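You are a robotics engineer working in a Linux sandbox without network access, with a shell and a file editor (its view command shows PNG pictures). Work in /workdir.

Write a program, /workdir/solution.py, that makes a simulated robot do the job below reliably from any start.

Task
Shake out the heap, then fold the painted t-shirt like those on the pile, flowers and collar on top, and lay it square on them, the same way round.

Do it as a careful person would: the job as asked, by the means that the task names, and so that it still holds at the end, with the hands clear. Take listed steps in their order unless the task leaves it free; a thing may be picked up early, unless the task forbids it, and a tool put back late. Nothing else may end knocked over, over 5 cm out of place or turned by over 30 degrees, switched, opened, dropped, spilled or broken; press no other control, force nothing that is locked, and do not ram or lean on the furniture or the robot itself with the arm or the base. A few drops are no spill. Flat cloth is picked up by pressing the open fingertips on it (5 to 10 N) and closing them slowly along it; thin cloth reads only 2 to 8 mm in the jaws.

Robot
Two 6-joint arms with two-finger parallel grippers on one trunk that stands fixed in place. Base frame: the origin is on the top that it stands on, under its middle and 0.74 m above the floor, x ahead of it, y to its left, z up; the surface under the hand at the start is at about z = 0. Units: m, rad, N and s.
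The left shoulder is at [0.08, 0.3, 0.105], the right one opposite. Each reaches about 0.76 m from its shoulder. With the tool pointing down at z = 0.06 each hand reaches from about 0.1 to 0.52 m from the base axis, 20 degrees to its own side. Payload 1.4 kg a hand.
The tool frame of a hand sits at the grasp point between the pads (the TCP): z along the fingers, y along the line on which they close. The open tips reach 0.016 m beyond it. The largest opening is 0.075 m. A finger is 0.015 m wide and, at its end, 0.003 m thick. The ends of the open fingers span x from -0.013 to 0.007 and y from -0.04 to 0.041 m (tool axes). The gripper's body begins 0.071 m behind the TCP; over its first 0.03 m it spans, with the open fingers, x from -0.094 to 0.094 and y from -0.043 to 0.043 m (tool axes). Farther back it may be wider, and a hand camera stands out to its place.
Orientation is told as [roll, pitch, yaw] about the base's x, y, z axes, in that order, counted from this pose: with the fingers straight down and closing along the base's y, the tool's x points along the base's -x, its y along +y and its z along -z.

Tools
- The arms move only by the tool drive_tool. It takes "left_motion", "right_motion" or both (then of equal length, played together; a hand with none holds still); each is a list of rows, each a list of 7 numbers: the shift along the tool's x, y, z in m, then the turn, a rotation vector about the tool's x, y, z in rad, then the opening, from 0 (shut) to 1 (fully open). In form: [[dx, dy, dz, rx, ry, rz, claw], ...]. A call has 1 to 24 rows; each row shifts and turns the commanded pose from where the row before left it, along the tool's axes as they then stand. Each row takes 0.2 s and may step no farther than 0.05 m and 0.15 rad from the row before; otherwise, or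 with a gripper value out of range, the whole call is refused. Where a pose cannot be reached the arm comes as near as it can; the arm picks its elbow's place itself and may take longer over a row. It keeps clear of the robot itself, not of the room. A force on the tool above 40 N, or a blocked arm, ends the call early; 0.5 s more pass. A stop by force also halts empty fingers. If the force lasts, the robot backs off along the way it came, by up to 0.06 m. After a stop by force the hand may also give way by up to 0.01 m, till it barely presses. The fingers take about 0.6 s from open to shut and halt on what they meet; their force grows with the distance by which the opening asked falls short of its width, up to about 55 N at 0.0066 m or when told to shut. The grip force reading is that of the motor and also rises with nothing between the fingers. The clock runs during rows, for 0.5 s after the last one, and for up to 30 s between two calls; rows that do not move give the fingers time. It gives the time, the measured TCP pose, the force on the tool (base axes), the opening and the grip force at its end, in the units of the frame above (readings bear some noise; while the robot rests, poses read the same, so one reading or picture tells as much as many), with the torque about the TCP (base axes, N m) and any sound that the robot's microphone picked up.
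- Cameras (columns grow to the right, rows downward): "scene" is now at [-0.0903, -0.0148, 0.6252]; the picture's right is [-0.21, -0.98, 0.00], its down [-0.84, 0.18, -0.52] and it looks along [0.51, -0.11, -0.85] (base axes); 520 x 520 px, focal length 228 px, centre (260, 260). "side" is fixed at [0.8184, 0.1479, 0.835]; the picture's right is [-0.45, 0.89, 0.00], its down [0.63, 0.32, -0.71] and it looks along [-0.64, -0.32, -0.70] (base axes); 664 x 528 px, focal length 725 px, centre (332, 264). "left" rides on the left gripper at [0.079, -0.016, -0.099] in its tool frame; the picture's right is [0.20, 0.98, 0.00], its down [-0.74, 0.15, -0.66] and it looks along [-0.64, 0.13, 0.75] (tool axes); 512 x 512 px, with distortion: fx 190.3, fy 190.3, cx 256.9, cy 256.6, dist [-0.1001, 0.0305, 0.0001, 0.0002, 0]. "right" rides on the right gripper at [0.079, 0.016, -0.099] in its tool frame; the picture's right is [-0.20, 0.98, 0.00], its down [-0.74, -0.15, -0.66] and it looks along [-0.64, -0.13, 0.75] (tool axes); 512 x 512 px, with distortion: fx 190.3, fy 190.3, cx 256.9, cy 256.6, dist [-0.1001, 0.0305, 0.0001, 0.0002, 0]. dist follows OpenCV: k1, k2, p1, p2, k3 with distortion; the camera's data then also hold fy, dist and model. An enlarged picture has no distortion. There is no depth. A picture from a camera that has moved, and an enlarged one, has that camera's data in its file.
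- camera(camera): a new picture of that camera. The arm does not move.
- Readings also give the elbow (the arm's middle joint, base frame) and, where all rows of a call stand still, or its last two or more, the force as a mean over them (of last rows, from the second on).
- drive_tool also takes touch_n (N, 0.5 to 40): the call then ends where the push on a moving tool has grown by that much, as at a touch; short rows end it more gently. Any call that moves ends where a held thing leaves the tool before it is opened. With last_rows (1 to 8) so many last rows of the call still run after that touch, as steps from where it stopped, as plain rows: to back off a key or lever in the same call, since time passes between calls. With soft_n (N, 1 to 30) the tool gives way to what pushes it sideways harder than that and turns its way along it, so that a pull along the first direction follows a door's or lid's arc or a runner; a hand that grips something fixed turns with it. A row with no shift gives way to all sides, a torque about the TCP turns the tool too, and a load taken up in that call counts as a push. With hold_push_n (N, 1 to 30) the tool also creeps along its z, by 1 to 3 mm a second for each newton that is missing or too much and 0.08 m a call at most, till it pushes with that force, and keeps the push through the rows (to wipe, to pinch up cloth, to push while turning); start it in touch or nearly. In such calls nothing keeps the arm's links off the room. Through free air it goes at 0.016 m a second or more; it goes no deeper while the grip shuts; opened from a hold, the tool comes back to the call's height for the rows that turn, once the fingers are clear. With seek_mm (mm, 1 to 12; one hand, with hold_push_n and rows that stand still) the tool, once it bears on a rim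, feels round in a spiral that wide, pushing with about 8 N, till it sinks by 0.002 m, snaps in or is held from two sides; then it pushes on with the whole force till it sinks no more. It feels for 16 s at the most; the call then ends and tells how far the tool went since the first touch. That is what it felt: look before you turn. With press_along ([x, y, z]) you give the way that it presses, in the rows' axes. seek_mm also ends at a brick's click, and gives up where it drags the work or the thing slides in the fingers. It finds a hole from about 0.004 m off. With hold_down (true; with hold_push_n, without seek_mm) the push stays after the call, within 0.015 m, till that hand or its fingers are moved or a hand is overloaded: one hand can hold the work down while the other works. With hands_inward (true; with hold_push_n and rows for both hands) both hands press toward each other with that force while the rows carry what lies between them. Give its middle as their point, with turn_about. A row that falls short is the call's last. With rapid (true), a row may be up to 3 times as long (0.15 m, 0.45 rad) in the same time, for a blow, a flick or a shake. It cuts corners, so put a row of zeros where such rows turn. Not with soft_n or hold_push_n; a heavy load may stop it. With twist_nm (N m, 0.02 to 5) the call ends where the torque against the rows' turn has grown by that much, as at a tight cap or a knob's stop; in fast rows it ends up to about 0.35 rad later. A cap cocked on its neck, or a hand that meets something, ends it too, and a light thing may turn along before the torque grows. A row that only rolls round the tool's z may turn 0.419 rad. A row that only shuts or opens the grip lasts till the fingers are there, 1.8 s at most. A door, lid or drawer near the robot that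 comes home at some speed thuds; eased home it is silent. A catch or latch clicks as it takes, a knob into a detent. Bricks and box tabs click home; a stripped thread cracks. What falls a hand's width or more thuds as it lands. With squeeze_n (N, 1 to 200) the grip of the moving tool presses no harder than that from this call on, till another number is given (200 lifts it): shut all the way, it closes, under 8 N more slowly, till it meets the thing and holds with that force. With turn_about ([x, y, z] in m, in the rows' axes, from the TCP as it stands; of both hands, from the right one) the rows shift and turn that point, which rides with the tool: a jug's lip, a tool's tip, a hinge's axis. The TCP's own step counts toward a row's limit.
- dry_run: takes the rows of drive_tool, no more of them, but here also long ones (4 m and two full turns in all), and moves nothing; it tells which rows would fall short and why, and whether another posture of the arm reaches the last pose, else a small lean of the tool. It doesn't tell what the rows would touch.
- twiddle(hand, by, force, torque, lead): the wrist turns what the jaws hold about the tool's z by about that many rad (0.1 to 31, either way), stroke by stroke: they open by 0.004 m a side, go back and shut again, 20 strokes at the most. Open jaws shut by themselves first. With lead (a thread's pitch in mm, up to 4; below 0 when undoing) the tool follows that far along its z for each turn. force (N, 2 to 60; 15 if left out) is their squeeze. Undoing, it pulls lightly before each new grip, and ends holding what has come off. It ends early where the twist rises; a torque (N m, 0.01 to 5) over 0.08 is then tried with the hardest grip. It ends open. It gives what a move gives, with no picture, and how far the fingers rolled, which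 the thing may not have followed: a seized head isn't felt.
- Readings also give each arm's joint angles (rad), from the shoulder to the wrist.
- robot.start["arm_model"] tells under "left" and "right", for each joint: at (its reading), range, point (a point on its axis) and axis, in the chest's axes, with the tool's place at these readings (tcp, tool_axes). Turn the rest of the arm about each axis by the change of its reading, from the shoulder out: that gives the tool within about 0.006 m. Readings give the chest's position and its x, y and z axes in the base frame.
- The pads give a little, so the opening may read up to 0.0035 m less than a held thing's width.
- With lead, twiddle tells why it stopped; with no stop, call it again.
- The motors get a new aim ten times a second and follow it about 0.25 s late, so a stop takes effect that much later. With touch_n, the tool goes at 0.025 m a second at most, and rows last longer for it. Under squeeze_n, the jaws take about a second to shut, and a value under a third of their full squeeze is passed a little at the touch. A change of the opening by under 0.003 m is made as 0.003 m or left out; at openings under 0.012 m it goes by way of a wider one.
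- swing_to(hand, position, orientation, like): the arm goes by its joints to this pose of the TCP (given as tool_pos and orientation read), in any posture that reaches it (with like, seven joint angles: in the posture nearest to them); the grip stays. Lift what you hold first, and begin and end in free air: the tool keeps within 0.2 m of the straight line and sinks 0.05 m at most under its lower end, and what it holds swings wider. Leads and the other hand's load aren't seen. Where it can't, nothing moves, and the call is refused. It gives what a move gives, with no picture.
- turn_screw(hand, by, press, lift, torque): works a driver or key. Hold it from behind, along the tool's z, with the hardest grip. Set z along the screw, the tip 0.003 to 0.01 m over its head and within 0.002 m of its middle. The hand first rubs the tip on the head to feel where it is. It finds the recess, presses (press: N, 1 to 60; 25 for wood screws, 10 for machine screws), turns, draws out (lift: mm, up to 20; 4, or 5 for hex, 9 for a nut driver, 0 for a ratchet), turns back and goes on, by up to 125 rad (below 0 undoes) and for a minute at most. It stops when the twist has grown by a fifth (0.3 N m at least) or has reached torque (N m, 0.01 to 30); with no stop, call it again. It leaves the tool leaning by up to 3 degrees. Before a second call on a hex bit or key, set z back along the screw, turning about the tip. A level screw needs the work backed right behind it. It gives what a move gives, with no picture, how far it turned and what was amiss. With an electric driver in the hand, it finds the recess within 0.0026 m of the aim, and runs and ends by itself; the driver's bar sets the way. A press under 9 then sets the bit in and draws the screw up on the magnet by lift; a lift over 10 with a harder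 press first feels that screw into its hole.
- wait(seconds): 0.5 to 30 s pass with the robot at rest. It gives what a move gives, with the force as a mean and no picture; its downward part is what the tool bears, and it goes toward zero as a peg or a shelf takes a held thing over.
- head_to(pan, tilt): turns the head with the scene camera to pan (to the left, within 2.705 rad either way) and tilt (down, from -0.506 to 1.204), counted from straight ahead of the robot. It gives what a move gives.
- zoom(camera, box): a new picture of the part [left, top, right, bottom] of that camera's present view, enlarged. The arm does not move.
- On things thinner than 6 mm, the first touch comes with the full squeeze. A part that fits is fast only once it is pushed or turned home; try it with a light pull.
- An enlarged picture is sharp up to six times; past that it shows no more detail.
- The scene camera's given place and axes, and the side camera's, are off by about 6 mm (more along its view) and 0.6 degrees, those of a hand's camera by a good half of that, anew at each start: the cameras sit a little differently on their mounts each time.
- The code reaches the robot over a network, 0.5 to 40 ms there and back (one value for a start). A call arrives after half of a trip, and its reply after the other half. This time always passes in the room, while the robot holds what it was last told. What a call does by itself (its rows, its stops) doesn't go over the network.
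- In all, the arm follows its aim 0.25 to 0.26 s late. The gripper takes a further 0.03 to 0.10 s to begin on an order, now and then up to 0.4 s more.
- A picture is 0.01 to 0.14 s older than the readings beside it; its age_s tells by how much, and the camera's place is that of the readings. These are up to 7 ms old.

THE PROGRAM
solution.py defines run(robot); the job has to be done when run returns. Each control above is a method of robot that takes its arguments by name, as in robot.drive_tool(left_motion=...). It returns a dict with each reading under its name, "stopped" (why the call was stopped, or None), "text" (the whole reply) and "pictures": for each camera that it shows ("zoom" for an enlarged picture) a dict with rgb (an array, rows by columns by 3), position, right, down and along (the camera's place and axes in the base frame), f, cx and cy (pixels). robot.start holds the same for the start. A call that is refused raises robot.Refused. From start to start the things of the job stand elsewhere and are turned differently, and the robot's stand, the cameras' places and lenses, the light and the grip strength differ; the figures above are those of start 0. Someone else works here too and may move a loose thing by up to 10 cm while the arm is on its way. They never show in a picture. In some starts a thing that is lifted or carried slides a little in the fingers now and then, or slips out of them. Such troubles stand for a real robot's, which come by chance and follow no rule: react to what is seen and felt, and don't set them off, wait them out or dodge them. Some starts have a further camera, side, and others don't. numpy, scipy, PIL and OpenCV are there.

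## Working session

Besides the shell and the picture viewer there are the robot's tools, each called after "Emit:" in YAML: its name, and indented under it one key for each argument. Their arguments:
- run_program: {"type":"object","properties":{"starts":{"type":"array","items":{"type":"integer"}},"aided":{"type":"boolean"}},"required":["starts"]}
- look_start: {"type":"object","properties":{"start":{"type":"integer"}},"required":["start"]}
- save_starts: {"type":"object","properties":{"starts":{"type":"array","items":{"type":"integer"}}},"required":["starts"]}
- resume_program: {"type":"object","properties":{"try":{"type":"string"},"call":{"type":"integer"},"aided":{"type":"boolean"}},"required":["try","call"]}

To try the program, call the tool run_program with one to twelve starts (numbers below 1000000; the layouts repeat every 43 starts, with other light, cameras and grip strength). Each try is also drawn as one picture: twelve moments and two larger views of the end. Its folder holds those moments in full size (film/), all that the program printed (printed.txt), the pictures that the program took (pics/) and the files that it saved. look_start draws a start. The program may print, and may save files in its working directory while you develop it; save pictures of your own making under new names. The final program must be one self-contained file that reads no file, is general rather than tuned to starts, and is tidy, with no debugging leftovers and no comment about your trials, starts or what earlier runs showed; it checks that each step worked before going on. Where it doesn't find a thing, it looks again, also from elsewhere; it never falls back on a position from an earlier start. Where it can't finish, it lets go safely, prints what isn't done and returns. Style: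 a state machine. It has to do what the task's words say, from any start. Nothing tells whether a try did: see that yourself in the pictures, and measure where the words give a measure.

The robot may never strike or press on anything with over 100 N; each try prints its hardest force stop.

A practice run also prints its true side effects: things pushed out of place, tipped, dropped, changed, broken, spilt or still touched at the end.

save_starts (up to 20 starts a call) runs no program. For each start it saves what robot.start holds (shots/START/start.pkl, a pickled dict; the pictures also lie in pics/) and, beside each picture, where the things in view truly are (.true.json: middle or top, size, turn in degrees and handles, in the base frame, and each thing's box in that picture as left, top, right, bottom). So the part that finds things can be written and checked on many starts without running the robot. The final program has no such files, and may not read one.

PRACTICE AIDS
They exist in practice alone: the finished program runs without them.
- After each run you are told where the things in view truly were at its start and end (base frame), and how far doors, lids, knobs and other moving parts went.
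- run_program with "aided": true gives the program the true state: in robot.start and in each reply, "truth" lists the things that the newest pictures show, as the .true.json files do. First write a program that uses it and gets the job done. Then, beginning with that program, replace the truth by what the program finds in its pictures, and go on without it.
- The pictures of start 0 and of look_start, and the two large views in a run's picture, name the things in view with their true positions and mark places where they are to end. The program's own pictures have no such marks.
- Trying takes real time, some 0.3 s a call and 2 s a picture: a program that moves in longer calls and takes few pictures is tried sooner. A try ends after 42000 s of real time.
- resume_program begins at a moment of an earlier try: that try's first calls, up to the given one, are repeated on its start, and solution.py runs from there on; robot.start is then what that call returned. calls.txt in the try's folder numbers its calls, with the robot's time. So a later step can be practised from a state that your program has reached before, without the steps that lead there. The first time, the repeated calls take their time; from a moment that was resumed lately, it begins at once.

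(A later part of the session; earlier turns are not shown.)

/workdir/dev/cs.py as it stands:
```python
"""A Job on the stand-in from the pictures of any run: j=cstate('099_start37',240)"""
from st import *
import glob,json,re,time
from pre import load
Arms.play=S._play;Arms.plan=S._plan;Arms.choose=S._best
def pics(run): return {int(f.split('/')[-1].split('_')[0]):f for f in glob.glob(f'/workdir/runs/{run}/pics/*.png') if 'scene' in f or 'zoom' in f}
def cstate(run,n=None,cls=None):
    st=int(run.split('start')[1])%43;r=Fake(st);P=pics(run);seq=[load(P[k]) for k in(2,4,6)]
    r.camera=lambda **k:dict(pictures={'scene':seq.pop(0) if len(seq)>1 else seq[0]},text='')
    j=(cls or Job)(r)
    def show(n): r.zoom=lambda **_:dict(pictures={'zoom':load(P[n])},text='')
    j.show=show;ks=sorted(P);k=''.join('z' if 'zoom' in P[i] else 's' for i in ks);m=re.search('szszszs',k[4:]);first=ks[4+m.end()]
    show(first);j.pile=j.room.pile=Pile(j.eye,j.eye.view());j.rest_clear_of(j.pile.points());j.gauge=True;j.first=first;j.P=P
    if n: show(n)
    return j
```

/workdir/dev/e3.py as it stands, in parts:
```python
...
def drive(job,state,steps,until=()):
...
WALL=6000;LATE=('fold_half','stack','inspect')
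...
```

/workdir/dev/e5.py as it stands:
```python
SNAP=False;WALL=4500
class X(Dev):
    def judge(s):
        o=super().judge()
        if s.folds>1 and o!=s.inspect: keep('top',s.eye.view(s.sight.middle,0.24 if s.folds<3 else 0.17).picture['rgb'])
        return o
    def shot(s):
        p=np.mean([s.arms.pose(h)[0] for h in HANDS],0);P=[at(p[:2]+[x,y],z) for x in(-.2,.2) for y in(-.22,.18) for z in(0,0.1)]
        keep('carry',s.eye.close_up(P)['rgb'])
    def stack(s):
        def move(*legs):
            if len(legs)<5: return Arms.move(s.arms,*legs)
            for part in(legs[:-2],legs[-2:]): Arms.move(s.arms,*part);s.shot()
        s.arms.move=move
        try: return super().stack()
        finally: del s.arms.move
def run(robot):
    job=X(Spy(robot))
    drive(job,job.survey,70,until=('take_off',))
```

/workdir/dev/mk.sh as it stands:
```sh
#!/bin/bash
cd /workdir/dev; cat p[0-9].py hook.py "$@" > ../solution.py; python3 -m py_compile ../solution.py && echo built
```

```bash
cd /workdir/dev; cat hook.py e3.py; cat o87b.txt | tail -40; wc p?.py; nproc
```

```text
# ================================================================ development hooks
import builtins, os, re, time, pickle
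np.set_printoptions(precision=3, suppress=True, linewidth=220)
_log = open('log.txt', 'w', buffering=1)
def print(*a, **k): builtins.print(*a, file=_log, **k)
START = int(re.findall(r'start(\d+)', os.getcwd())[-1])
class Spy:
    def __init__(s, robot):
        s._r = robot; s.start = robot.start; s.Refused = robot.Refused; s.n = 0; s.clock = 0; s.truth = robot.start.get('truth'); s.t0 = time.time()
    def __getattr__(s, name):
        def call(**k):
            t = time.time(); out = getattr(s._r, name)(**k); s.n += 1
            if out.get('truth'): s.truth = out['truth']
            if 'clock' in out:
                extra = [l for l in out['text'].split('\n') if not l.startswith(('left_', 'right_', 'chest', 'clock', 'head', 'stops so')) and 'joints allow' not in l]
                hs = [h for h in HANDS if h + '_motion' in k]
                print(f'  [{s.n} {name} wall {time.time()-t:.0f} dt {out["clock"]-s.clock:.1f} t {out["clock"]}]', *[f'{h[0].upper()} {out[h+"_tool_pos"]} F{out[h+"_wrist_force"]} w {out[h+"_grip_width"]}' for h in hs], *(['!!', extra] if extra else []))
                s.clock = out['clock']
            return out
        return call
    def shirt(s):
        return next((t for t in s.truth or [] if t['name'].startswith('painted t')), None)
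_count = [0]
def keep(name, im, obj=None):
    _count[0] += 1
    f = f'k{_count[0]:03d}_{name}'
    print('KEEP', f, obj['n'] if obj else '')
    cv2.imwrite(f + '.jpg', im[..., ::-1], [cv2.IMWRITE_JPEG_QUALITY, 92])
    if obj: pickle.dump(obj, open(f + '.pkl', 'wb'))
def _mark(im,g,lie):
    P=lambda c:np.round(g.cell(c)[...,::-1]).astype(np.int32)
    for p in P(lie.placed(lie.fit,lie.RIM)): cv2.circle(im,tuple(p.tolist()),1,(255,255,0),-1)
def _plain(o,skip): return {k:v for k,v in vars(o).items() if k not in skip}
class Dev(Job):
    def __init__(s,robot):
        s.robot=robot;super().__init__(robot);s.state='start'
    @classmethod
    def resumed(cls,robot,run,pkl):
        c=pickle.load(open(f'/workdir/runs/{run}/cal.pkl','rb'));d=pickle.load(open(f'/workdir/runs/{run}/{pkl}.pkl','rb'));pickle.dump(c,open('cal.pkl','wb'))
        def init(e,robot):
            e.robot=robot;e.error,e.table_blue,e.whole=c['err'],c['tb'],c['whole'];r=c['room'];e.room=Room(r['normals'],r['offsets'],r['walled'])
            if not c.get('v2'): e.error=(e.error.reshape(2,3)@camera_axes(e.whole)).ravel()
        Eye.__init__=init
        if 'arms' in d: robot.start=dict(d['arms']['reply'])
        s=cls(robot);robot.n=d['n'];s.arms.error=c['aerr'];s.pile=Pile.__new__(Pile);vars(s.pile).update(d['pile']);s.pile.eye=s.eye;s.room.pile=s.pile;s.pile.covered=False
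        if 'arms' in d: vars(s.arms).update(d['arms']);vars(s).update(d['job'])
        else:
            for h in HANDS: s.arms.rests[h]=s.arms.pose(h);s.arms.jaw[h]=0.04
        if 'gauge' in c: s.gauge=Gauge.__new__(Gauge);vars(s.gauge).update(c['gauge'],eye=s.eye,pile=s.pile)
        return s
    def regauge(s):
        if not s.gauge:
            s.gauge=Gauge(s.eye,s.pile);c=pickle.load(open('cal.pkl','rb'));c['gauge']=_plain(s.gauge,['eye','pile']);pickle.dump(c,open('cal.pkl','wb'))
    def relief(s,pts,yellow):
        G=Grid((-0.16,0.16),(-0.16,0.16),0.002);o=np.argsort(pts[:,2]);k=np.round(G.cell(pts[o])).astype(int).clip(0,G.shape[0]-1)
        h=np.zeros(G.shape);h[k[:,0],k[:,1]]=pts[o,2];h=np.where(h>0,h,cv2.dilate(h,np.ones((3,3))))
        im=cv2.applyColorMap(((h-0.02)/0.09*255).clip(0,255).astype('u1'),cv2.COLORMAP_TURBO)[...,::-1]*(h>0)[...,None]
        y=k[yellow[o]];im[y[:,0],y[:,1]]=255;im=cv2.resize(im,None,fx=3,fy=3,interpolation=0)
        Q=lambda c:np.round(3*G.cell((np.array(c)[...,:2]-s.pile.middle)@s.pile.axes)[...,::-1]+1).astype('i4');t=s.robot.shirt()
        if t:
            T=sorted([x for x in s.robot.truth if x['name'].startswith('folded')],key=lambda x:-x['centre'][2])[0]
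            cv2.polylines(im,[Q(np.array(T['centre'][:2])+spun(np.array([[1,1],[1,-1],[-1,-1],[-1,1]])*[.0945,.1145],np.radians(np.array(T['yaw']))))],True,(255,255,255),1)
            for q in t['corners']+[t['neck']]: cv2.circle(im,Q(q).tolist(),4,(255,0,255),-1)
            for q in t['own_corners']: cv2.circle(im,Q(q).tolist(),4,(0,0,0),1)
        keep('relief',im);pickle.dump((pts,yellow,s.robot.truth,_plain(s.pile,['eye']),s.G),open(f'k{_count[0]:03d}_relief.pkl','wb'))
    def look(s):
        g=super().look();t=s.robot.shirt()
        im=g.view.rgb.copy();P=lambda c:tuple(s.grid.cell(c)[::-1].astype(int).tolist())
        for c,d,_ in g.corners: cv2.circle(im,P(c),7,(255,0,255),1)
        cv2.drawContours(im,cv2.findContours(s.pile.mask(s.grid).astype('u1'),0,1)[0],-1,(0,255,0),1)
        txt=''
        if s.state=='judge' and s.grid.area(g.mask)>0.05:
            lie=Lie(g);_mark(im,s.grid,lie);txt=f'{lie.misfit*1000:.1f}'
        if t:
            for i,c in enumerate(t['own_corners']+[t['neck']]): cv2.circle(im,P(c),3,[(255,0,0),(255,0,0),(0,255,0),(0,255,0),(255,255,255)][i],-1)
            print('TRUTH',t['own_corners'],t['neck'],t['lies_open'],t['top_z'])
        print('LOOK',s.state,txt,'area',round(s.grid.area(g.mask),3),'pile',s.pile.middle,round(np.degrees(s.pile.angle)))
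        im=im[70:440,110:530].copy();cv2.putText(im,f's{START} {txt}',(290,16),0,0.55,(200,0,0),2)
        s.save(im,g.view.picture)
        return g
    def save(s,im,pic):
        keep(s.state,im,dict(pic=pic,truth=s.robot.truth,pile=_plain(s.pile,['eye']),n=s.robot.n,
            arms=dict(_plain(s.arms,['robot','room','reach']),reply={k:v for k,v in s.arms.reply.items() if k!='pictures'}),job={k:v for k,v in vars(s).items() if k in('collar','folds','holds','holding','tugs')}))
    def survey(s):
        out=super().survey();eye,arms=s.eye,s.arms
        pickle.dump(dict(err=eye.error,aerr=arms.error,tb=eye.table_blue,room=_plain(eye.room,['pile']),whole=eye.whole,pile=_plain(s.pile,['eye']),v2=True,gauge=_plain(s.gauge,['eye','pile'])),open('cal.pkl','wb'))
        return out
    def site(s,*a):
        t=time.process_time();o=super().site(*a);print('SITE',list(a[0]),o[0].origin,np.degrees(o[0].angle).round(),round(o[1],2),'cpu',round(time.process_time()-t,2));return o
    def snap(s,name='hang'):
        keep(name,s.robot.camera(camera='scene')['pictures']['scene']['rgb'][:400,60:460])
    def shake(s,*a):
        super().shake(*a)
        if len(s.holding)==2 and SNAP: s.snap()
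    def tauten(s,g,*a):
        o=super().tauten(g,*a);print('SPAN',round(o+norm(g['left'][0]-g['right'][0]),3),[attitude(h,*g[h][:2]).round(1).tolist() for h in HANDS],'w',[s.arms.width(h) for h in HANDS]);return o
    def judge(s):
        o=super().judge()
        if s.folds>=2: b=s.box;print('BOX',b.frame.origin,np.degrees(b.frame.angle).round(),np.round([2*b.width,2*b.length,b.fill,b.bulge],3))
        return o
    def hanging(s):
        p=np.mean([s.arms.pose(h)[0] for h in s.holding],0)
        keep('carry',s.eye.close_up([p+[x,y,z] for x in(-.15,.15) for y in(-.15,.15) for z in(0.03,-0.3)])['rgb'])
    def inspect(s):
        s.arms.park();pic=s.eye.view(s.pile.middle,0.22).picture;t=s.robot.shirt()
        if t:
            P=sorted([x for x in s.robot.truth if x['name'].startswith('folded')],key=lambda x:-x['centre'][2])[0];A=turn(2,np.radians(P['yaw']))[:2,:2]
            o=lambda c:(1000*np.r_[(np.array(c[:2])-P['centre'][:2])@A,c[2]]).round().astype(int).tolist()
            print('FINAL',t);print('OWN corners',[o(c) for c in t['corners']],'neck',o(t['neck']),'hem,cuffs',[o(c) for c in t['own_corners']],'top',t['top_z'],'est',o([*s.pile.middle,0]))
        s.save(pic['rgb'],pic);G=s.gauge.pictures();s.gauge.pictures=lambda:G;m=s.gauge.measure();del s.gauge.pictures;s.G=G;s.relief(*m);s.gauge.measure=lambda:m
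        try: o=super().inspect()
        finally: del s.gauge.measure
        v=s.verdict;print('CHECK off',(v.offsets*1000).round(),'bulge',(v.bulges*1000).round(),np.round(list(v.measures.values()),1),'OK' if o is None else 'REDO')
        return o
    def pinch(s,grips,*a,**k):
        print('PINCH',{h:(p[:2],attitude(h,p,R).round(2)) for h,(p,R) in grips.items()});super().pinch(grips,*a,**k)
        if s.state in CAMS: s.cams()
    def best_course(s,*a):
        o=super().best_course(*a)
        if s.state=='fold_half':
            A=turn(2,s.box.frame.angle)
            for h,g in o[1].items():
                R=o[2][-3][h][1];print('  LANDING',h,'x',round(s.box.frame.own(g.point)[0],3),'closing',(g.axes[:,1]@A).round(2),'collar dir',(R@g.axes.T@A[:,1]@A).round(2),'fingers',(R[:,2]@A).round(2))
        return o
    def cams(s):
        keep('cams',np.hstack([s.robot.camera(camera=h)['pictures'][h]['rgb'][100:400,160:360] for h in HANDS]))
    def release(s,*h,**k):
        if s.state in CAMS: s.cams()
        super().release(*h,**k)
_plan,_best,_play=Arms.plan,Arms.choose,Arms.play
_faults=[]
def _logged(s,legs,*a):
    out=_plan(s,legs,*a);_faults.append((round(float(out[2]),3),{h:w[-1][0].round(2) for h,w in out[0].items()}))
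    return out
def _moved(s,routes,**k):
    _faults.clear()
    try: return _best(s,routes,**k)
    finally:
        if _faults[-1][0]>0.004: print('  faults',[f for f,_ in _faults],_faults[0][1])
def _played(s,ways,*a):
    _play(s,ways,*a);print('  [lag',*[(1000*(s.aim(h)[0]-s.pose(h)[0])).round() for h in ways],'tip',*[s.pose(h)[0] for h in ways],0)
Arms.plan,Arms.choose,Arms.play=_logged,_moved,_played
SNAP=True;CAMS=()
def drive(job,state,steps,until=()):
    import traceback
    for _ in range(steps):
        if state is None or state.__name__ in until: break
        job.state=state.__name__;print('STATE',job.state,'call',job.robot.n,'t',job.robot.clock,'wall',round(time.time()-job.robot.t0))
        try: state=state()
        except Setback as e:
            print('SETBACK',e);job.failed.append(state);state=job.recover if job.failed.count(state)<8 else None
        except Exception:
            print(traceback.format_exc());break
        if time.time()-job.robot.t0>WALL and job.state=='judge' and state.__name__ not in LATE: break
WALL=6000;LATE=('fold_half','stack','inspect')
RUN=int((re.findall(r'(\d+)_start',os.getcwd()) or [0])[-1])
0 site [ 0.255 -0.015] 15.0 cost 8.5 along 0.0
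     fold_side:0.4[[180,-82],[137,-409]] fold_half:2.5A stack:5.4
     fold_side:0.4[[180,-82],[136,-409]] fold_half:2.5A stack:5.5
1 site [ 0.225 -0.015] 15.0 cost 10.9 along 0.0036
     fold_side:0.5[[180,-82],[135,-399]] fold_half:4.7A stack:5.2
     fold_side:0.4[[181,-84],[136,-394]] fold_half:3.2A stack:5.2
16 site [ 0.255 -0.015] 15.0 cost 8.8 along 0.0
     fold_side:0.5[[180,-82],[135,-409]] fold_half:2.6A stack:4.8
     fold_side:0.4[[181,-82],[137,-401]] fold_half:2.6A stack:5.1
18 site [0.255 0.   ] 15.0 cost 8.4 along 0.0001
     fold_side:0.3[[181,-83],[135,-410]] fold_half:2.4A stack:4.7
     fold_side:0.4[[181,-84],[137,-409]] fold_half:4.5A stack:5.3
19 site [0.24 0.  ] 15.0 cost 9.5 along 0.0007
     fold_side:0.5[[182,-83],[136,-410]] fold_half:2.7A stack:5.7
     fold_side:0.4[[179,-82],[137,-410]] fold_half:2.5A stack:5.8
32 site [ 0.255 -0.015] 15.0 cost 7.9 along 0.0
     fold_side:0.4[[179,-82],[137,-409]] fold_half:2.5A stack:4.7
     fold_side:0.4[[164,-72],[135,-409]] fold_half:2.5A stack:4.6
38 site [0.255 0.   ] 15.0 cost 8.6 along 0.0001
     fold_side:0.3[[181,-83],[135,-410]] fold_half:2.5A stack:4.3
     fold_side:0.4[[181,-83],[137,-409]] fold_half:2.8A stack:4.2
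42 site [ 0.255 -0.015] 15.0 cost 8.7 along 0.0
     fold_side:0.4[[180,-82],[137,-409]] fold_half:2.5A stack:6.6
     fold_side:0.4[[180,-82],[137,-409]] fold_half:2.5A stack:6.2
11 site [0.255 0.015] 20.0 cost 5.9 along 0.0002
     fold_side:0.3[[182,-85],[137,-408]] fold_half:2.6A stack:3.1
     fold_side:0.3[[180,-84],[135,-408]] fold_half:4.2A stack:3.1
13 site [0.27 0.03] 10.0 cost 5.8 along 0.0008
     fold_side:0.2[[181,-85],[136,-410]] fold_half:6.5A stack:2.4
     fold_side:0.2[[173,-81],[137,-409]] fold_half:5.5A stack:2.8
39 site [0.255 0.09 ] -15.0 cost 7.6 along 0.0
   257   1552  11715 p1.py
   496   3004  25658 p2.py
   401   2699  23570 p3.py
   448   3222  26242 p4.py
   399   2621  22620 p5.py
  2001  13098 109805 total
2
```

```bash
cd /workdir/dev; cat p5.py
```

```text
# ----------------------------------------------------------------- the job

class Job(Bench):
    """The state machine: each state is a method that gives the next one."""
    MOST_STEPS, MOST_SECONDS = 300, 39000
    WIDTH = 0.19
    SLEEVE = (0.2, -0.045)
    # The outline of the shirt once it is laid down by a corner of its hem (y below 0) and the cuff across from that.
    DIAGONAL = np.array([(0.02, 0.25), (0.02, 0.08), (0.02, -0.08), (0.02, -0.25), (0.11, -0.2), (0.21, -0.14), (0.3, -0.125),
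                         (0.29, 0.0), (0.26, 0.09), (0.19, 0.17), (0.11, 0.22), (0.16, 0.08), (0.16, -0.07)])
    # Out, down and back over the fold: distance ahead and height of the shoulder and of the hem's corner, and their span.
    FLING = np.array([(0.12, 0.455, 0.12, 0.385, 0.394), (0.285, 0.43, 0.235, 0.38, 0.392), (0.265, 0.35, 0.22, 0.33, 0.395),
                      (0.08, 0.194, 0.07, 0.19, 0.4), (-0.03, 0.107, -0.035, 0.11, 0.395), (-0.105, 0.044, -0.11, 0.045, 0.38),
                      (-0.075, 0.049, -0.08, 0.05, 0.375), (-0.04, 0.02, -0.045, 0.02, 0.375)])

    def __init__(self, robot):
        super().__init__(robot)
        self.folds, self.collar, self.holds = 0, None, {}
        self.tried, self.known = [], False
        self.failed, self.undone = [], "the shirt is not folded"
        self.began, self.steps = time.monotonic(), 0

    @property
    def spent(self):
        """The share of the steps or of the time that is used up."""
        return max(self.steps / self.MOST_STEPS, (time.monotonic() - self.began) / self.MOST_SECONDS)

    def run(self):
        """Go from state to state till the shirt lies neatly on the pile, or trying on makes no sense."""
        state = self.survey
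        while state and self.spent < 1:
            self.steps += 1
            try:
                state = state()
            except Exception as trouble:
                print(f"{state.__name__}: {trouble}")
                self.failed.append(state)
                state = self.recover if self.failed.count(state) < 8 else None
        if self.undone:
            for last_step in (self.put_down, self.arms.park):
                with suppress(Setback, self.arms.robot.Refused):
                    last_step()
            print("Not done:", self.undone)

    def rest_clear_of(self, points):
        for hand in HANDS:
            self.arms.find_rest(hand, self.eye, points)
        self.arms.park()

    def survey(self):
        """Take the arms out of the way, find the errors of arms and camera, and find the pile."""
        cloth = np.zeros(self.grid.shape, bool)
        for _ in range(3):
            cloth |= self.eye.view().cloth & (self.room.inside(self.grid.xy) > 0)
            self.rest_clear_of(at(self.grid.xy[morph(cloth, cv2.MORPH_DILATE, 12)][::150], 0.02))
        calibrate(self.arms, self.eye)
        self.pile = self.room.pile = Pile(self.eye, self.eye.view())
        self.rest_clear_of(self.pile.points())
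        self.gauge = Gauge(self.eye, self.pile)
        return self.judge

    def recover(self):
        """Let go after a setback; a shirt that cannot be taken from the table may lie on the pile."""
        self.put_down()
        if not self.gauge:
            return self.search
        return self.inspect if self.failed[-1] == self.take_off or self.failed[-2:] == [self.take_corner] * 2 else self.judge

    def search(self):
        """Turn the head and move the arms, to see the table from elsewhere."""
        self.failed.append(self.search)
        count = self.failed.count(self.search)
        if count > 4:
            return None
        self.eye.face(0.15 * count * (-1) ** count)
        hiding = [self.eye.onto_table(self.arms.balls(hand)[7:]) for hand in HANDS]
        self.rest_clear_of(np.vstack([at(np.vstack(hiding), 0), *([self.pile.points()] if self.pile else [])]))
        return self.judge if self.gauge else self.survey

    def judge(self):
        """Look how the shirt lies and choose what to do with it; the last fold begun may or may not have been made."""
        self.arms.park()
        try:
            self.sight = sight = self.look()
        except Setback:
            return self.search if self.inspect in self.failed else self.inspect
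        area = self.grid.area(sight.mask)
        if self.pile.covered and area < 0.025 and self.inspect not in self.failed:
            return self.inspect
        self.lie = lie = Lie(sight)
        self.known = self.folds < 2 and lie.misfit < (0.01 if area > 0.085 else 0.0075)
        if self.folds >= 2:
            self.box = (Box, Packet)[self.folds - 2](self.eye.at_height(sight.rim, 0.011 * (self.folds - 1)), self.collar)
            self.collar = self.box.collar
        choices = ((self.stack, self.folds == 3 and self.box.fits()),
                   (self.fold_half, self.folds == 2 and self.box.fits()),
                   (self.fold_side, self.folds in (1, 2) and lie.misfit < 0.0045 and lie.side_fold() is not None),
                   (self.spread, self.known))
        return self.first_of(*(state for state, fits in choices if fits), *[self.rehang] * int(self.known))

    def first_of(self, *states):
        """The first of the states that has not failed too often; else the shirt is shaken out anew."""
        return next((state for state in states if self.failed.count(state) < 3), self.take_corner)

    @property
    def hem_hand(self):
        """The hand on whose side the hem must lie for the folded shirt to face as those on the pile do."""
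        return "right" if self.pile.axes[1, 1] < 0 else "left"

    @property
    def deeper(self):
        """How much farther from its edge the cloth is pinched after failures."""
        return 0.006 * min(len(self.failed), 2)

    def laid(self, folds=0):
        self.release(*HANDS)
        self.folds, self.failed = folds, []
        return self.judge

    # Shaking out: the lowest point of hanging cloth is one of its corners.

    def pinch_corner(self, corners, hand):
        """Pinch the first of the corners that the hand can take, if any; a corner is a point and the way inward from it."""
        for point, inward in corners:
            choices = self.grips({hand: (point, across(inward))})
            grips, cost = min(choices, key=lambda choice: choice[1] + choice[0][hand].axes[:2, 0] @ inward)
            if cost < 5:
                self.tried.append(point[:2])
                self.holds[hand] = grips[hand].axes, inward
                self.pinch(grips)
                return True
        return False

    def take_first(self, *rounds):
        """Pinch a corner in the first round of corners and hands that allows it, with the hand that can best lay the shirt out."""
        self.folds, plans = 0, {hand: self.plan_trail(hand) for hand in HANDS}
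        for corners, hands in rounds:
            for hand in sorted(hands, key=lambda hand: plans[hand][2] + self.room.hemmed_in[hand]):
                if self.pinch_corner(corners, hand):
                    self.trail = hand, *plans[hand][:2]
                    return self.shake_out
        raise Setback("no corner of the shirt is in reach")

    def take_corner(self):
        """Pinch a corner of the shirt on the table: a far and sharp one, a new one, and if it can be told one that suits the hand."""
        sight, lie = self.sight, self.lie

        def rank(corner):
            new = min([0.25] + [norm(corner[0] - old) for old in self.tried[-3:]])
            return 2 * corner[2] - norm(corner[0] - sight.middle) - 2 * new + (new < 0.08)

        def free(name):
            spots = [spot for spot in np.array(lie.SPOTS[name]) * [[1, 1], [-1, 1]] if self.known and self.take_corner not in self.failed and lie.lies_free(spot)]
            return [corner for corner in corners if any(norm(lie.placed(lie.fit, spot[None])[0] - corner[0][:2]) < 0.06 for spot in spots)]

        corners = [(at(self.eye.at_height(point, 0.015) + (0.025 + self.deeper) * inward, 0), inward) for point, inward, _ in sorted(sight.corners, key=rank)]
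        return self.take_first((free("hem"), [self.hem_hand]), (free("cuff"), [OTHER[self.hem_hand]]), (free("hem") + corners, HANDS),
                               ([(at(sight.middle, 0), heading(0.0))], HANDS))

    def take_off(self):
        """Pinch the shirt that lies amiss on the pile."""
        print("Beginning again:", self.undone)
        corners = sorted(self.verdict.holds(), key=lambda corner: sum(norm(corner[0][:2] - old) < 0.03 for old in self.tried[-3:]))
        return self.take_first((corners, HANDS))

    def plan_trail(self, hand):
        """A way for one hand to lay the hanging shirt's tail where the other can pinch it; its site and cost."""
        way = np.linspace([0.08, 0.0, 0.53], [-0.37, 0.0, 0.2], 4)
        tail = np.array([[0.0, 0.0, 0.0], [-0.1, 0.07, 0.0], [-0.1, -0.07, 0.0], [-0.2, 0.06, 0.0], [-0.2, -0.06, 0.0], [-0.28, 0.0, 0.0]])
        site, cost = self.site({hand: way}, tail, np.arange(-50, 51, 10) - 90 * SIDE[hand], {OTHER[hand]: tail[:3]})
        return {hand: site(way)}, site, cost

    def shake_out(self):
        """Hang the shirt from one hand, shake it, lay its tail on the table and pinch that with the other."""
        hand, ways, site = self.trail
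        self.undone = "the shirt is not folded"
        self.hoist(ways)
        self.shake(at(-heading(site.angle), 0), 3)
        self.arms.move(*self.along(ways, 0.07)[1:])
        self.check_hold()
        corners = sorted((corner for corner in self.look().corners if norm(corner[0] - site.origin) < 0.3),
                         key=lambda corner: 0.1 * corner[2] - corner[0] @ heading(site.angle))
        if not self.pinch_corner([(at(point + 0.02 * inward, 0), inward) for point, inward, _ in corners[:2]], OTHER[hand]):
            raise Setback("the shirt's tail is out of reach")
        return self.lay_across

    def rehang(self):
        """Take a corner of the hem in the hand that is to hold it, and the cuff across from it in the other."""
        for side in (1, -1):
            spots = {self.hem_hand: self.spot("hem", -side), OTHER[self.hem_hand]: self.spot("cuff", side)}
            if all(spots.values()):
                grips, cost = self.grips(spots)[0]
                if cost < 5:
                    self.folds, self.holds = 0, {hand: (grips[hand].axes, -across(spots[hand][1])) for hand in HANDS}
                    self.pinch(grips)
                    return self.lay_across
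        return self.take_corner

    def go_slung(self, ways):
        """Take the cloth that both hands hold to the first points of the ways; gives the goals along them."""
        goals, _ = self.arms.attitudes(*self.slung({hand: self.arms.aim(hand) for hand in HANDS}, self.holds, ways))
        self.arms.move(*through(goals[:3], 0.07))
        self.check_hold()
        return goals[2:]

    def lay_across(self):
        """Hang the shirt taut between both hands, shake it and lay it down."""
        def level(span):
            return {hand: np.array([[0.0, SIDE[hand] * span / 2, 0.14]]) for hand in HANDS}

        site, _ = self.site(level(0.5), [(x, y, 0) for x in (-0.08, 0.08) for y in (-0.2, 0, 0.2)], np.arange(-40, 41, 10), {})
        span = float(np.clip(norm(self.arms.pose("left")[0] - self.arms.pose("right")[0]), 0.3, 0.42))
        span += self.tauten(self.go_slung(site.ways(level(span)))[0], 0.5, 0.06)
        height = np.interp(span, [0.35, 0.47], [0.47, 0.35])
        hem_hand = self.hem_hand
        ways = {hand: np.linspace([height - 0.02, SIDE[hand] * span / 2, height], [0.0, SIDE[hand] * span / 2, 0.04 + 0.03 * (hand != hem_hand)], 4)
                for hand in HANDS}
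        later = {hem_hand: ways[hem_hand][-1] * [0, 1, 0] - [[0, 0, 0], [0.02, 0, 0]], OTHER[hem_hand]: np.array([[0.28, 0.0, 0.0]])}
        site, _ = self.site(ways, at(self.DIAGONAL * [1, -SIDE[hem_hand]], 0), np.arange(-80, 81, 4), later)
        goals = self.go_slung(site.ways(ways))
        self.shake(at(-heading(site.angle), 0), 2)
        self.arms.move(*through(goals[1:], 0.06))
        self.check_hold()
        self.tried = [point[:2] for point, _, _ in goals[-1].values()]
        return self.laid()

    # Spreading and folding

    def spot(self, name, side):
        """Where and how to pinch a point of the pattern, or None if it does not lie free."""
        lie, sight = self.lie, self.sight
        own = np.array(lie.SPOTS[name]) * [side, 1]
        if not lie.lies_free(own):
            return None
        point, inner = lie.placed(lie.fit, np.array([own, own + 0.01 * np.array(lie.INWARD[name]) * [side, 1]]))
        if name == "shoulder":
            inward = unit(inner - point)
            return at(sight.rim[norm(sight.rim - point).argmin()] + (0.016 + self.deeper) * inward, 0), across(inward)
        tip, inward, _ = min(sight.corners, key=lambda corner: norm(corner[0] - point))
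        return (at(tip + (0.02 + self.deeper) * inward, 0), across(inward)) if norm(tip - point) < 0.05 else None

    def spread(self):
        """Hang the shirt by one side and fling it down; if it comes to lie on its face, fold that side over too."""
        lie, hem_hand, options = self.lie, self.hem_hand, []
        for side in (1, -1):
            spots = self.spot("hem", side), self.spot("shoulder", side)
            if not all(spots):
                continue
            inward = np.diff(lie.placed(lie.fit, np.array([[0.08 * side, -0.1], [0.07 * side, -0.1]])), axis=0)[0]
            doubled = lie.turned_over(np.array([0.24 * side, -0.1])) != lie.turned_over(np.array([0.08 * side, -0.1]))
            choices = self.grips({hem_hand: spots[0], OTHER[hem_hand]: spots[1]})
            grips, cost = choices[0]
            edge = unit((grips["left"].point - grips["right"].point)[:2])
            flips = across(inward) @ edge < 0 and not doubled
            if cost < 6:
                options.append((0.3 * cost - 1.5 * flips + doubled, choices, edge, flips))
        if not options:
            return self.first_of(self.rehang)
        _, choices, edge, flips = min(options, key=lambda option: option[0])
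        ways, site = self.plan_spread(hem_hand)
        _, grips, goals = self.best_course(choices, lambda grips: self.slung(
            {hand: (point + 0.025 * UP, axes) for hand, (point, axes) in grips.items()},
            {hand: (grip.axes, -SIDE[hand] * edge) for hand, grip in grips.items()}, ways))
        self.folds = 0
        self.pinch(grips)
        self.arms.move(*through(goals[:2], 0.07))
        goals, extra = goals[2:], self.tauten(goals[2], 0.42, 0.02)
        self.shake(at(heading(site.angle), 0), 1)
        chest = np.mgrid[-0.08:0.08:0.008, -0.08:0.08:0.008].reshape(2, -1).T
        hem, top = ways[hem_hand][0], ways[OTHER[hem_hand]][0]
        folding = flips and self.eye.sees_flowers(top + (chest[:, :1] + 0.11) * unit(hem - top) + (chest[:, 1:] - 0.15) * UP)
        courses = [self.widened(goals, share * extra) for share in (1, 0.5, 0)]
        self.arms.move_best([*through(each[1:-3], 0.13), *through(each[-3:-2], 0.06)] for each in courses)
        if folding:
            self.arms.move_best(through(each[-2:]) for each in courses)
        self.check_hold()
        return self.laid(int(folding))

    def plan_spread(self, hem_hand):
        """The hands' ways out, down and back over the fold, at a site that also suits the later folds."""
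        top = -SIDE[hem_hand]
        top_x, top_z, hem_x, hem_z, span = self.FLING.T
        ways = {hem_hand: np.c_[hem_x, (-0.014 - span / 2) * top, hem_z], OTHER[hem_hand]: np.c_[top_x, (span / 2 - 0.014) * top, top_z]}
        cloth = np.array([(-0.1, 0.2), (-0.1, 0), (-0.1, -0.215), (0.03, -0.215), (0.16, -0.215), (0.16, -0.14), (0.16, -0.07),
                          (0.16, 0.0), (0.2, 0.04), (0.24, 0.11), (0.15, 0.18), (0.03, 0.215), (-0.08, -0.29), (0.08, -0.29)]) * [1, top]
        ends = [[0.0, 0.21 * top, 0.0], [0.0, -0.245 * top, 0.0]]
        later = {hem_hand: np.array([[0.14, -0.175 * top, 0], *ends]), OTHER[hem_hand]: np.array([[0.195, 0.14 * top, 0], *ends])}

        haul = Haul(self)

        def trouble(site):
            def pinching(x, y, closing, slack):
                spots = [(site([side * x, y * top, 0]), spun(np.array([side * closing, top]), site.angle)) for side in (1, -1)]
                return np.minimum(*[self.rough_costs(each, slack) for each in self.either_way(*spots)])

            folded = at(site([0.0, -0.155 * top, 0.0]), site.angle + np.pi * (top > 0))
            return 0.5 * (pinching(0.065, 0.18, 0.0, 0.9) + pinching(0.066, -0.265, 0.0, 3.0) + pinching(0.07, -0.055, 0.0, 0.9) + haul.trouble(folded))

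        site, _ = self.site(ways, at(cloth, 0), np.arange(-60, 91, 5), later, trouble)
        return site.ways(ways), site

    def within(self, point, height, inset=0.021, spread=0.0):
        """The nearest place at which fingertips, spread to both sides, stand so far within the shirt, whose edge lies at a height."""
        depth = self.grid.depth(self.grid.fill(self.eye.at_height(self.sight.rim, height)))
        depth = np.min([depth, self.room.inside(self.grid.xy) - 0.014, self.pile.distance(self.grid.xy) - 0.012], 0)
        places = self.grid.xy[depth >= inset]
        places = places[self.grid.sample(depth, [places + spread, places - spread]).min(0) >= inset]
        return at(places[norm(places - point[:2]).argmin()], 0)

    def fold_side(self):
        """Fold the second side over by its hem and its sleeve, a little farther at the hem, which is to lie hidden."""
        lie = self.lie
        side, outward = -lie.side_fold(), -heading(lie.fit[3])
        shirt, self.collar = Site(lie.fit[:2], lie.fit[2]), side * across(outward)
        line = 0.75 * self.WIDTH + (outward @ lie.unfolded(np.array([0.0, -0.1])) - lie.fit[4]) / 2
        hem, sleeve = (self.within(shirt([x * side, y, 0]), 0.003) for x, y in ((0.25, -0.455), self.SLEEVE))

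        def target(point):
            along = (point - (hem + sleeve) / 2)[:2] @ self.collar
            return point + at(2 * (line - 0.009 + 0.04 * along - point[:2] @ outward) * outward + 0.04 * along * self.collar, 0)

        self.folds = 2
        self.fold(self.grips(*self.either_way((hem, outward), (sleeve, outward)), slack=0.9), target, 0.036)
        return self.judge

    def fold_half(self):
        """Fold the collar down over the hem by the shoulders, with the flaps that lie on them.

        Cloth beyond the fingers would stay curled back, so they pinch as near the corners as both their tips allow.
        The fold comes out squarest with the near shoulder in the hand toward whose side it goes.
        """
        box, frame = self.box, self.box.frame
        level, line = box.length - 0.04 - self.deeper, box.length - 0.027 - self.pile.size[1]

        def cornered(grip):
            edge = frame([np.sign(frame.own(grip.point)[0]) * box.width, level, 0])
            return Grip(self.within(edge, 0.012, 0.009 + self.deeper / 2, self.JAW / 2 * grip.axes[:2, 1]), grip.axes)

        def skewing(grips):
            return grips[self.hem_hand].point[0] > grips[OTHER[self.hem_hand]].point[0]

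        def target(point):
            x, y = frame.own(point)
            return frame([1.06 * x, 2 * line - y, 0.01])

        spots = [(self.within(frame([side * box.width, level, 0]), 0.012), spun(self.collar, np.array(0.25 * side))) for side in (-1, 1)]
        choices = self.grips(*self.either_way(*spots), slack=0.9)
        self.fold([({hand: cornered(grip) for hand, grip in grips.items()}, cost + 4 * skewing(grips)) for grips, cost in choices], target, 0.055, 0.9)
        self.folds, self.collar = 3, -self.collar
        return self.judge

    def stack(self):
        """Draw the folded shirt by the ends of its fold onto the pile, or first to where the hands can change sides.

        The hands lean a little, so that the lower layers do not slip away under their outer fingers.
        """
        box, haul, length = self.box, Haul(self), self.pile.size[1] / 2
        frame = Site(box.frame([0, length - box.length, 0])[:2], box.frame.angle)
        scoop = Rotation.from_rotvec(-0.06 * at(across(self.collar), 0)).as_matrix()

        def scooping(side):
            spots = {hand: (frame([side * SIDE[hand] * (box.width - 0.022), 0.019 + self.deeper / 2 - length, 0]), -self.collar) for hand in HANDS}
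            return [({hand: Grip(point, scoop @ axes) for hand, (point, axes) in grips.items()}, cost) for grips, cost in self.grips(spots, slack=0.8)]

        def course(grips):
            ways, poses, heights = {}, route.poses, route.heights
            for hand, grip in grips.items():
                held = at(frame.own(self.anchor(grip, self.collar)), 0) * [1.04, 1, 1] - [0, 0.024, 0]
                ways[hand] = np.vstack([at(grip.point, heights[0]), self.pile.over(haul.tips(hand, at(Site(poses[1:, :2], poses[1:, 2])(held), heights[1:])))])
            return ways, {hand: turn(2, poses[:, 2] - poses[0, 2]) @ grip.axes for hand, grip in grips.items()}

        plans, choices = [], {side: scooping(side) for side in (1, -1)}
        for route in haul.routes(np.r_[frame.origin, frame.angle], {side: each[0][1] for side, each in choices.items()}):
            if any(plan[0] < route.cost + 3 for plan in plans):
                break
            with suppress(Setback):
                cost, grips, goals = self.best_course(choices[route.side], course)
                plans.append((route.cost + cost / 2, route, grips, goals))
        if not plans:
            raise Setback("there is no way onto the pile")
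        _, route, grips, goals = min(plans, key=lambda plan: plan[0])
        self.pinch(grips, 0.001 if self.failed.count(self.stack) > 1 else 0.003)
        for move, part in ((self.arms.move, goals[:-3]), (self.arms.move_true, goals[-3:-2]), (self.arms.move_true, goals[-2:])):
            if part:
                self.check_hold()
                move(*through(part))
        self.collar = across(heading(route.poses[-1, 2]))
        self.release(*HANDS)
        return self.inspect if route.ends_on_pile else self.judge

    def inspect(self):
        """Measure the shirt on the pile, at first with a margin for the gauge's error; unless it lies neatly, begin again while there is time."""
        self.arms.park()
        self.verdict = Verdict(self.pile, *self.gauge.measure())
        flaws = self.verdict.flaws(np.interp(self.spent, [0.2, 0.7], [1.03, 1.25]))
        self.undone = flaws and "the shirt is on the pile, but " + ", ".join(flaws)
        return self.take_off if flaws and self.spent < 0.7 else None
```

```bash
cd /workdir/dev; pkill -f t87.py; python3 - <<'E'
s=open('e5.py').read()
s=s.replace("SNAP=False;WALL=4500","SNAP=False;WALL=3700;LATE=('fold_side','fold_half','stack','inspect')")
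s=s.replace("    drive(job,job.survey,70,until=('take_off',))","    drive(job,job.survey,70,until=('take_off',))\n    raise RuntimeError('practice build: stops here on purpose')")
open('e5.py','w').write(s)
E
./mk.sh e3.py e5.py; tail -5 ../solution.py; cat e3.py
```

```text
built
        finally: del s.arms.move
def run(robot):
    job=X(Spy(robot))
    drive(job,job.survey,70,until=('take_off',))
    raise RuntimeError('practice build: stops here on purpose')
def _mark(im,g,lie):
    P=lambda c:np.round(g.cell(c)[...,::-1]).astype(np.int32)
    for p in P(lie.placed(lie.fit,lie.RIM)): cv2.circle(im,tuple(p.tolist()),1,(255,255,0),-1)
def _plain(o,skip): return {k:v for k,v in vars(o).items() if k not in skip}
class Dev(Job):
    def __init__(s,robot):
        s.robot=robot;super().__init__(robot);s.state='start'
    @classmethod
    def resumed(cls,robot,run,pkl):
        c=pickle.load(open(f'/workdir/runs/{run}/cal.pkl','rb'));d=pickle.load(open(f'/workdir/runs/{run}/{pkl}.pkl','rb'));pickle.dump(c,open('cal.pkl','wb'))
        def init(e,robot):
            e.robot=robot;e.error,e.table_blue,e.whole=c['err'],c['tb'],c['whole'];r=c['room'];e.room=Room(r['normals'],r['offsets'],r['walled'])
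            if not c.get('v2'): e.error=(e.error.reshape(2,3)@camera_axes(e.whole)).ravel()
        Eye.__init__=init
        if 'arms' in d: robot.start=dict(d['arms']['reply'])
        s=cls(robot);robot.n=d['n'];s.arms.error=c['aerr'];s.pile=Pile.__new__(Pile);vars(s.pile).update(d['pile']);s.pile.eye=s.eye;s.room.pile=s.pile;s.pile.covered=False
        if 'arms' in d: vars(s.arms).update(d['arms']);vars(s).update(d['job'])
        else:
            for h in HANDS: s.arms.rests[h]=s.arms.pose(h);s.arms.jaw[h]=0.04
        if 'gauge' in c: s.gauge=Gauge.__new__(Gauge);vars(s.gauge).update(c['gauge'],eye=s.eye,pile=s.pile)
        return s
    def regauge(s):
        if not s.gauge:
            s.gauge=Gauge(s.eye,s.pile);c=pickle.load(open('cal.pkl','rb'));c['gauge']=_plain(s.gauge,['eye','pile']);pickle.dump(c,open('cal.pkl','wb'))
    def relief(s,pts,yellow):
        G=Grid((-0.16,0.16),(-0.16,0.16),0.002);o=np.argsort(pts[:,2]);k=np.round(G.cell(pts[o])).astype(int).clip(0,G.shape[0]-1)
        h=np.zeros(G.shape);h[k[:,0],k[:,1]]=pts[o,2];h=np.where(h>0,h,cv2.dilate(h,np.ones((3,3))))
        im=cv2.applyColorMap(((h-0.02)/0.09*255).clip(0,255).astype('u1'),cv2.COLORMAP_TURBO)[...,::-1]*(h>0)[...,None]
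        y=k[yellow[o]];im[y[:,0],y[:,1]]=255;im=cv2.resize(im,None,fx=3,fy=3,interpolation=0)
        Q=lambda c:np.round(3*G.cell((np.array(c)[...,:2]-s.pile.middle)@s.pile.axes)[...,::-1]+1).astype('i4');t=s.robot.shirt()
        if t:
            T=sorted([x for x in s.robot.truth if x['name'].startswith('folded')],key=lambda x:-x['centre'][2])[0]
            cv2.polylines(im,[Q(np.array(T['centre'][:2])+spun(np.array([[1,1],[1,-1],[-1,-1],[-1,1]])*[.0945,.1145],np.radians(np.array(T['yaw']))))],True,(255,255,255),1)
            for q in t['corners']+[t['neck']]: cv2.circle(im,Q(q).tolist(),4,(255,0,255),-1)
            for q in t['own_corners']: cv2.circle(im,Q(q).tolist(),4,(0,0,0),1)
        keep('relief',im);pickle.dump((pts,yellow,s.robot.truth,_plain(s.pile,['eye']),s.G),open(f'k{_count[0]:03d}_relief.pkl','wb'))
    def look(s):
        g=super().look();t=s.robot.shirt()
        im=g.view.rgb.copy();P=lambda c:tuple(s.grid.cell(c)[::-1].astype(int).tolist())
        for c,d,_ in g.corners: cv2.circle(im,P(c),7,(255,0,255),1)
        cv2.drawContours(im,cv2.findContours(s.pile.mask(s.grid).astype('u1'),0,1)[0],-1,(0,255,0),1)
        txt=''
        if s.state=='judge' and s.grid.area(g.mask)>0.05:
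            lie=Lie(g);_mark(im,s.grid,lie);txt=f'{lie.misfit*1000:.1f}'
        if t:
            for i,c in enumerate(t['own_corners']+[t['neck']]): cv2.circle(im,P(c),3,[(255,0,0),(255,0,0),(0,255,0),(0,255,0),(255,255,255)][i],-1)
            print('TRUTH',t['own_corners'],t['neck'],t['lies_open'],t['top_z'])
        print('LOOK',s.state,txt,'area',round(s.grid.area(g.mask),3),'pile',s.pile.middle,round(np.degrees(s.pile.angle)))
        im=im[70:440,110:530].copy();cv2.putText(im,f's{START} {txt}',(290,16),0,0.55,(200,0,0),2)
        s.save(im,g.view.picture)
        return g
    def save(s,im,pic):
        keep(s.state,im,dict(pic=pic,truth=s.robot.truth,pile=_plain(s.pile,['eye']),n=s.robot.n,
            arms=dict(_plain(s.arms,['robot','room','reach']),reply={k:v for k,v in s.arms.reply.items() if k!='pictures'}),job={k:v for k,v in vars(s).items() if k in('collar','folds','holds','holding','tugs')}))
    def survey(s):
        out=super().survey();eye,arms=s.eye,s.arms
        pickle.dump(dict(err=eye.error,aerr=arms.error,tb=eye.table_blue,room=_plain(eye.room,['pile']),whole=eye.whole,pile=_plain(s.pile,['eye']),v2=True,gauge=_plain(s.gauge,['eye','pile'])),open('cal.pkl','wb'))
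        return out
    def site(s,*a):
        t=time.process_time();o=super().site(*a);print('SITE',list(a[0]),o[0].origin,np.degrees(o[0].angle).round(),round(o[1],2),'cpu',round(time.process_time()-t,2));return o
    def snap(s,name='hang'):
        keep(name,s.robot.camera(camera='scene')['pictures']['scene']['rgb'][:400,60:460])
    def shake(s,*a):
        super().shake(*a)
        if len(s.holding)==2 and SNAP: s.snap()
    def tauten(s,g,*a):
        o=super().tauten(g,*a);print('SPAN',round(o+norm(g['left'][0]-g['right'][0]),3),[attitude(h,*g[h][:2]).round(1).tolist() for h in HANDS],'w',[s.arms.width(h) for h in HANDS]);return o
    def judge(s):
        o=super().judge()
        if s.folds>=2: b=s.box;print('BOX',b.frame.origin,np.degrees(b.frame.angle).round(),np.round([2*b.width,2*b.length,b.fill,b.bulge],3))
        return o
    def hanging(s):
        p=np.mean([s.arms.pose(h)[0] for h in s.holding],0)
        keep('carry',s.eye.close_up([p+[x,y,z] for x in(-.15,.15) for y in(-.15,.15) for z in(0.03,-0.3)])['rgb'])
    def inspect(s):
        s.arms.park();pic=s.eye.view(s.pile.middle,0.22).picture;t=s.robot.shirt()
        if t:
            P=sorted([x for x in s.robot.truth if x['name'].startswith('folded')],key=lambda x:-x['centre'][2])[0];A=turn(2,np.radians(P['yaw']))[:2,:2]
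            o=lambda c:(1000*np.r_[(np.array(c[:2])-P['centre'][:2])@A,c[2]]).round().astype(int).tolist()
            print('FINAL',t);print('OWN corners',[o(c) for c in t['corners']],'neck',o(t['neck']),'hem,cuffs',[o(c) for c in t['own_corners']],'top',t['top_z'],'est',o([*s.pile.middle,0]))
        s.save(pic['rgb'],pic);G=s.gauge.pictures();s.gauge.pictures=lambda:G;m=s.gauge.measure();del s.gauge.pictures;s.G=G;s.relief(*m);s.gauge.measure=lambda:m
        try: o=super().inspect()
        finally: del s.gauge.measure
        v=s.verdict;print('CHECK off',(v.offsets*1000).round(),'bulge',(v.bulges*1000).round(),np.round(list(v.measures.values()),1),'OK' if o is None else 'REDO')
        return o
    def pinch(s,grips,*a,**k):
        print('PINCH',{h:(p[:2],attitude(h,p,R).round(2)) for h,(p,R) in grips.items()});super().pinch(grips,*a,**k)
        if s.state in CAMS: s.cams()
    def best_course(s,*a):
        o=super().best_course(*a)
        if s.state=='fold_half':
            A=turn(2,s.box.frame.angle)
            for h,g in o[1].items():
                R=o[2][-3][h][1];print('  LANDING',h,'x',round(s.box.frame.own(g.point)[0],3),'closing',(g.axes[:,1]@A).round(2),'collar dir',(R@g.axes.T@A[:,1]@A).round(2),'fingers',(R[:,2]@A).round(2))
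        return o
    def cams(s):
        keep('cams',np.hstack([s.robot.camera(camera=h)['pictures'][h]['rgb'][100:400,160:360] for h in HANDS]))
    def release(s,*h,**k):
        if s.state in CAMS: s.cams()
        super().release(*h,**k)
_plan,_best,_play=Arms.plan,Arms.choose,Arms.play
_faults=[]
def _logged(s,legs,*a):
    out=_plan(s,legs,*a);_faults.append((round(float(out[2]),3),{h:w[-1][0].round(2) for h,w in out[0].items()}))
    return out
def _moved(s,routes,**k):
    _faults.clear()
    try: return _best(s,routes,**k)
    finally:
        if _faults[-1][0]>0.004: print('  faults',[f for f,_ in _faults],_faults[0][1])
def _played(s,ways,*a):
    _play(s,ways,*a);print('  [lag',*[(1000*(s.aim(h)[0]-s.pose(h)[0])).round() for h in ways],'tip',*[s.pose(h)[0] for h in ways],0)
Arms.plan,Arms.choose,Arms.play=_logged,_moved,_played
SNAP=True;CAMS=()
def drive(job,state,steps,until=()):
    import traceback
    for _ in range(steps):
        if state is None or state.__name__ in until: break
        job.state=state.__name__;print('STATE',job.state,'call',job.robot.n,'t',job.robot.clock,'wall',round(time.time()-job.robot.t0))
        try: state=state()
        except Setback as e:
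            print('SETBACK',e);job.failed.append(state);state=job.recover if job.failed.count(state)<8 else None
        except Exception:
            print(traceback.format_exc());break
        if time.time()-job.robot.t0>WALL and job.state=='judge' and state.__name__ not in LATE: break
WALL=6000;LATE=('fold_half','stack','inspect')
RUN=int((re.findall(r'(\d+)_start',os.getcwd()) or [0])[-1])
```

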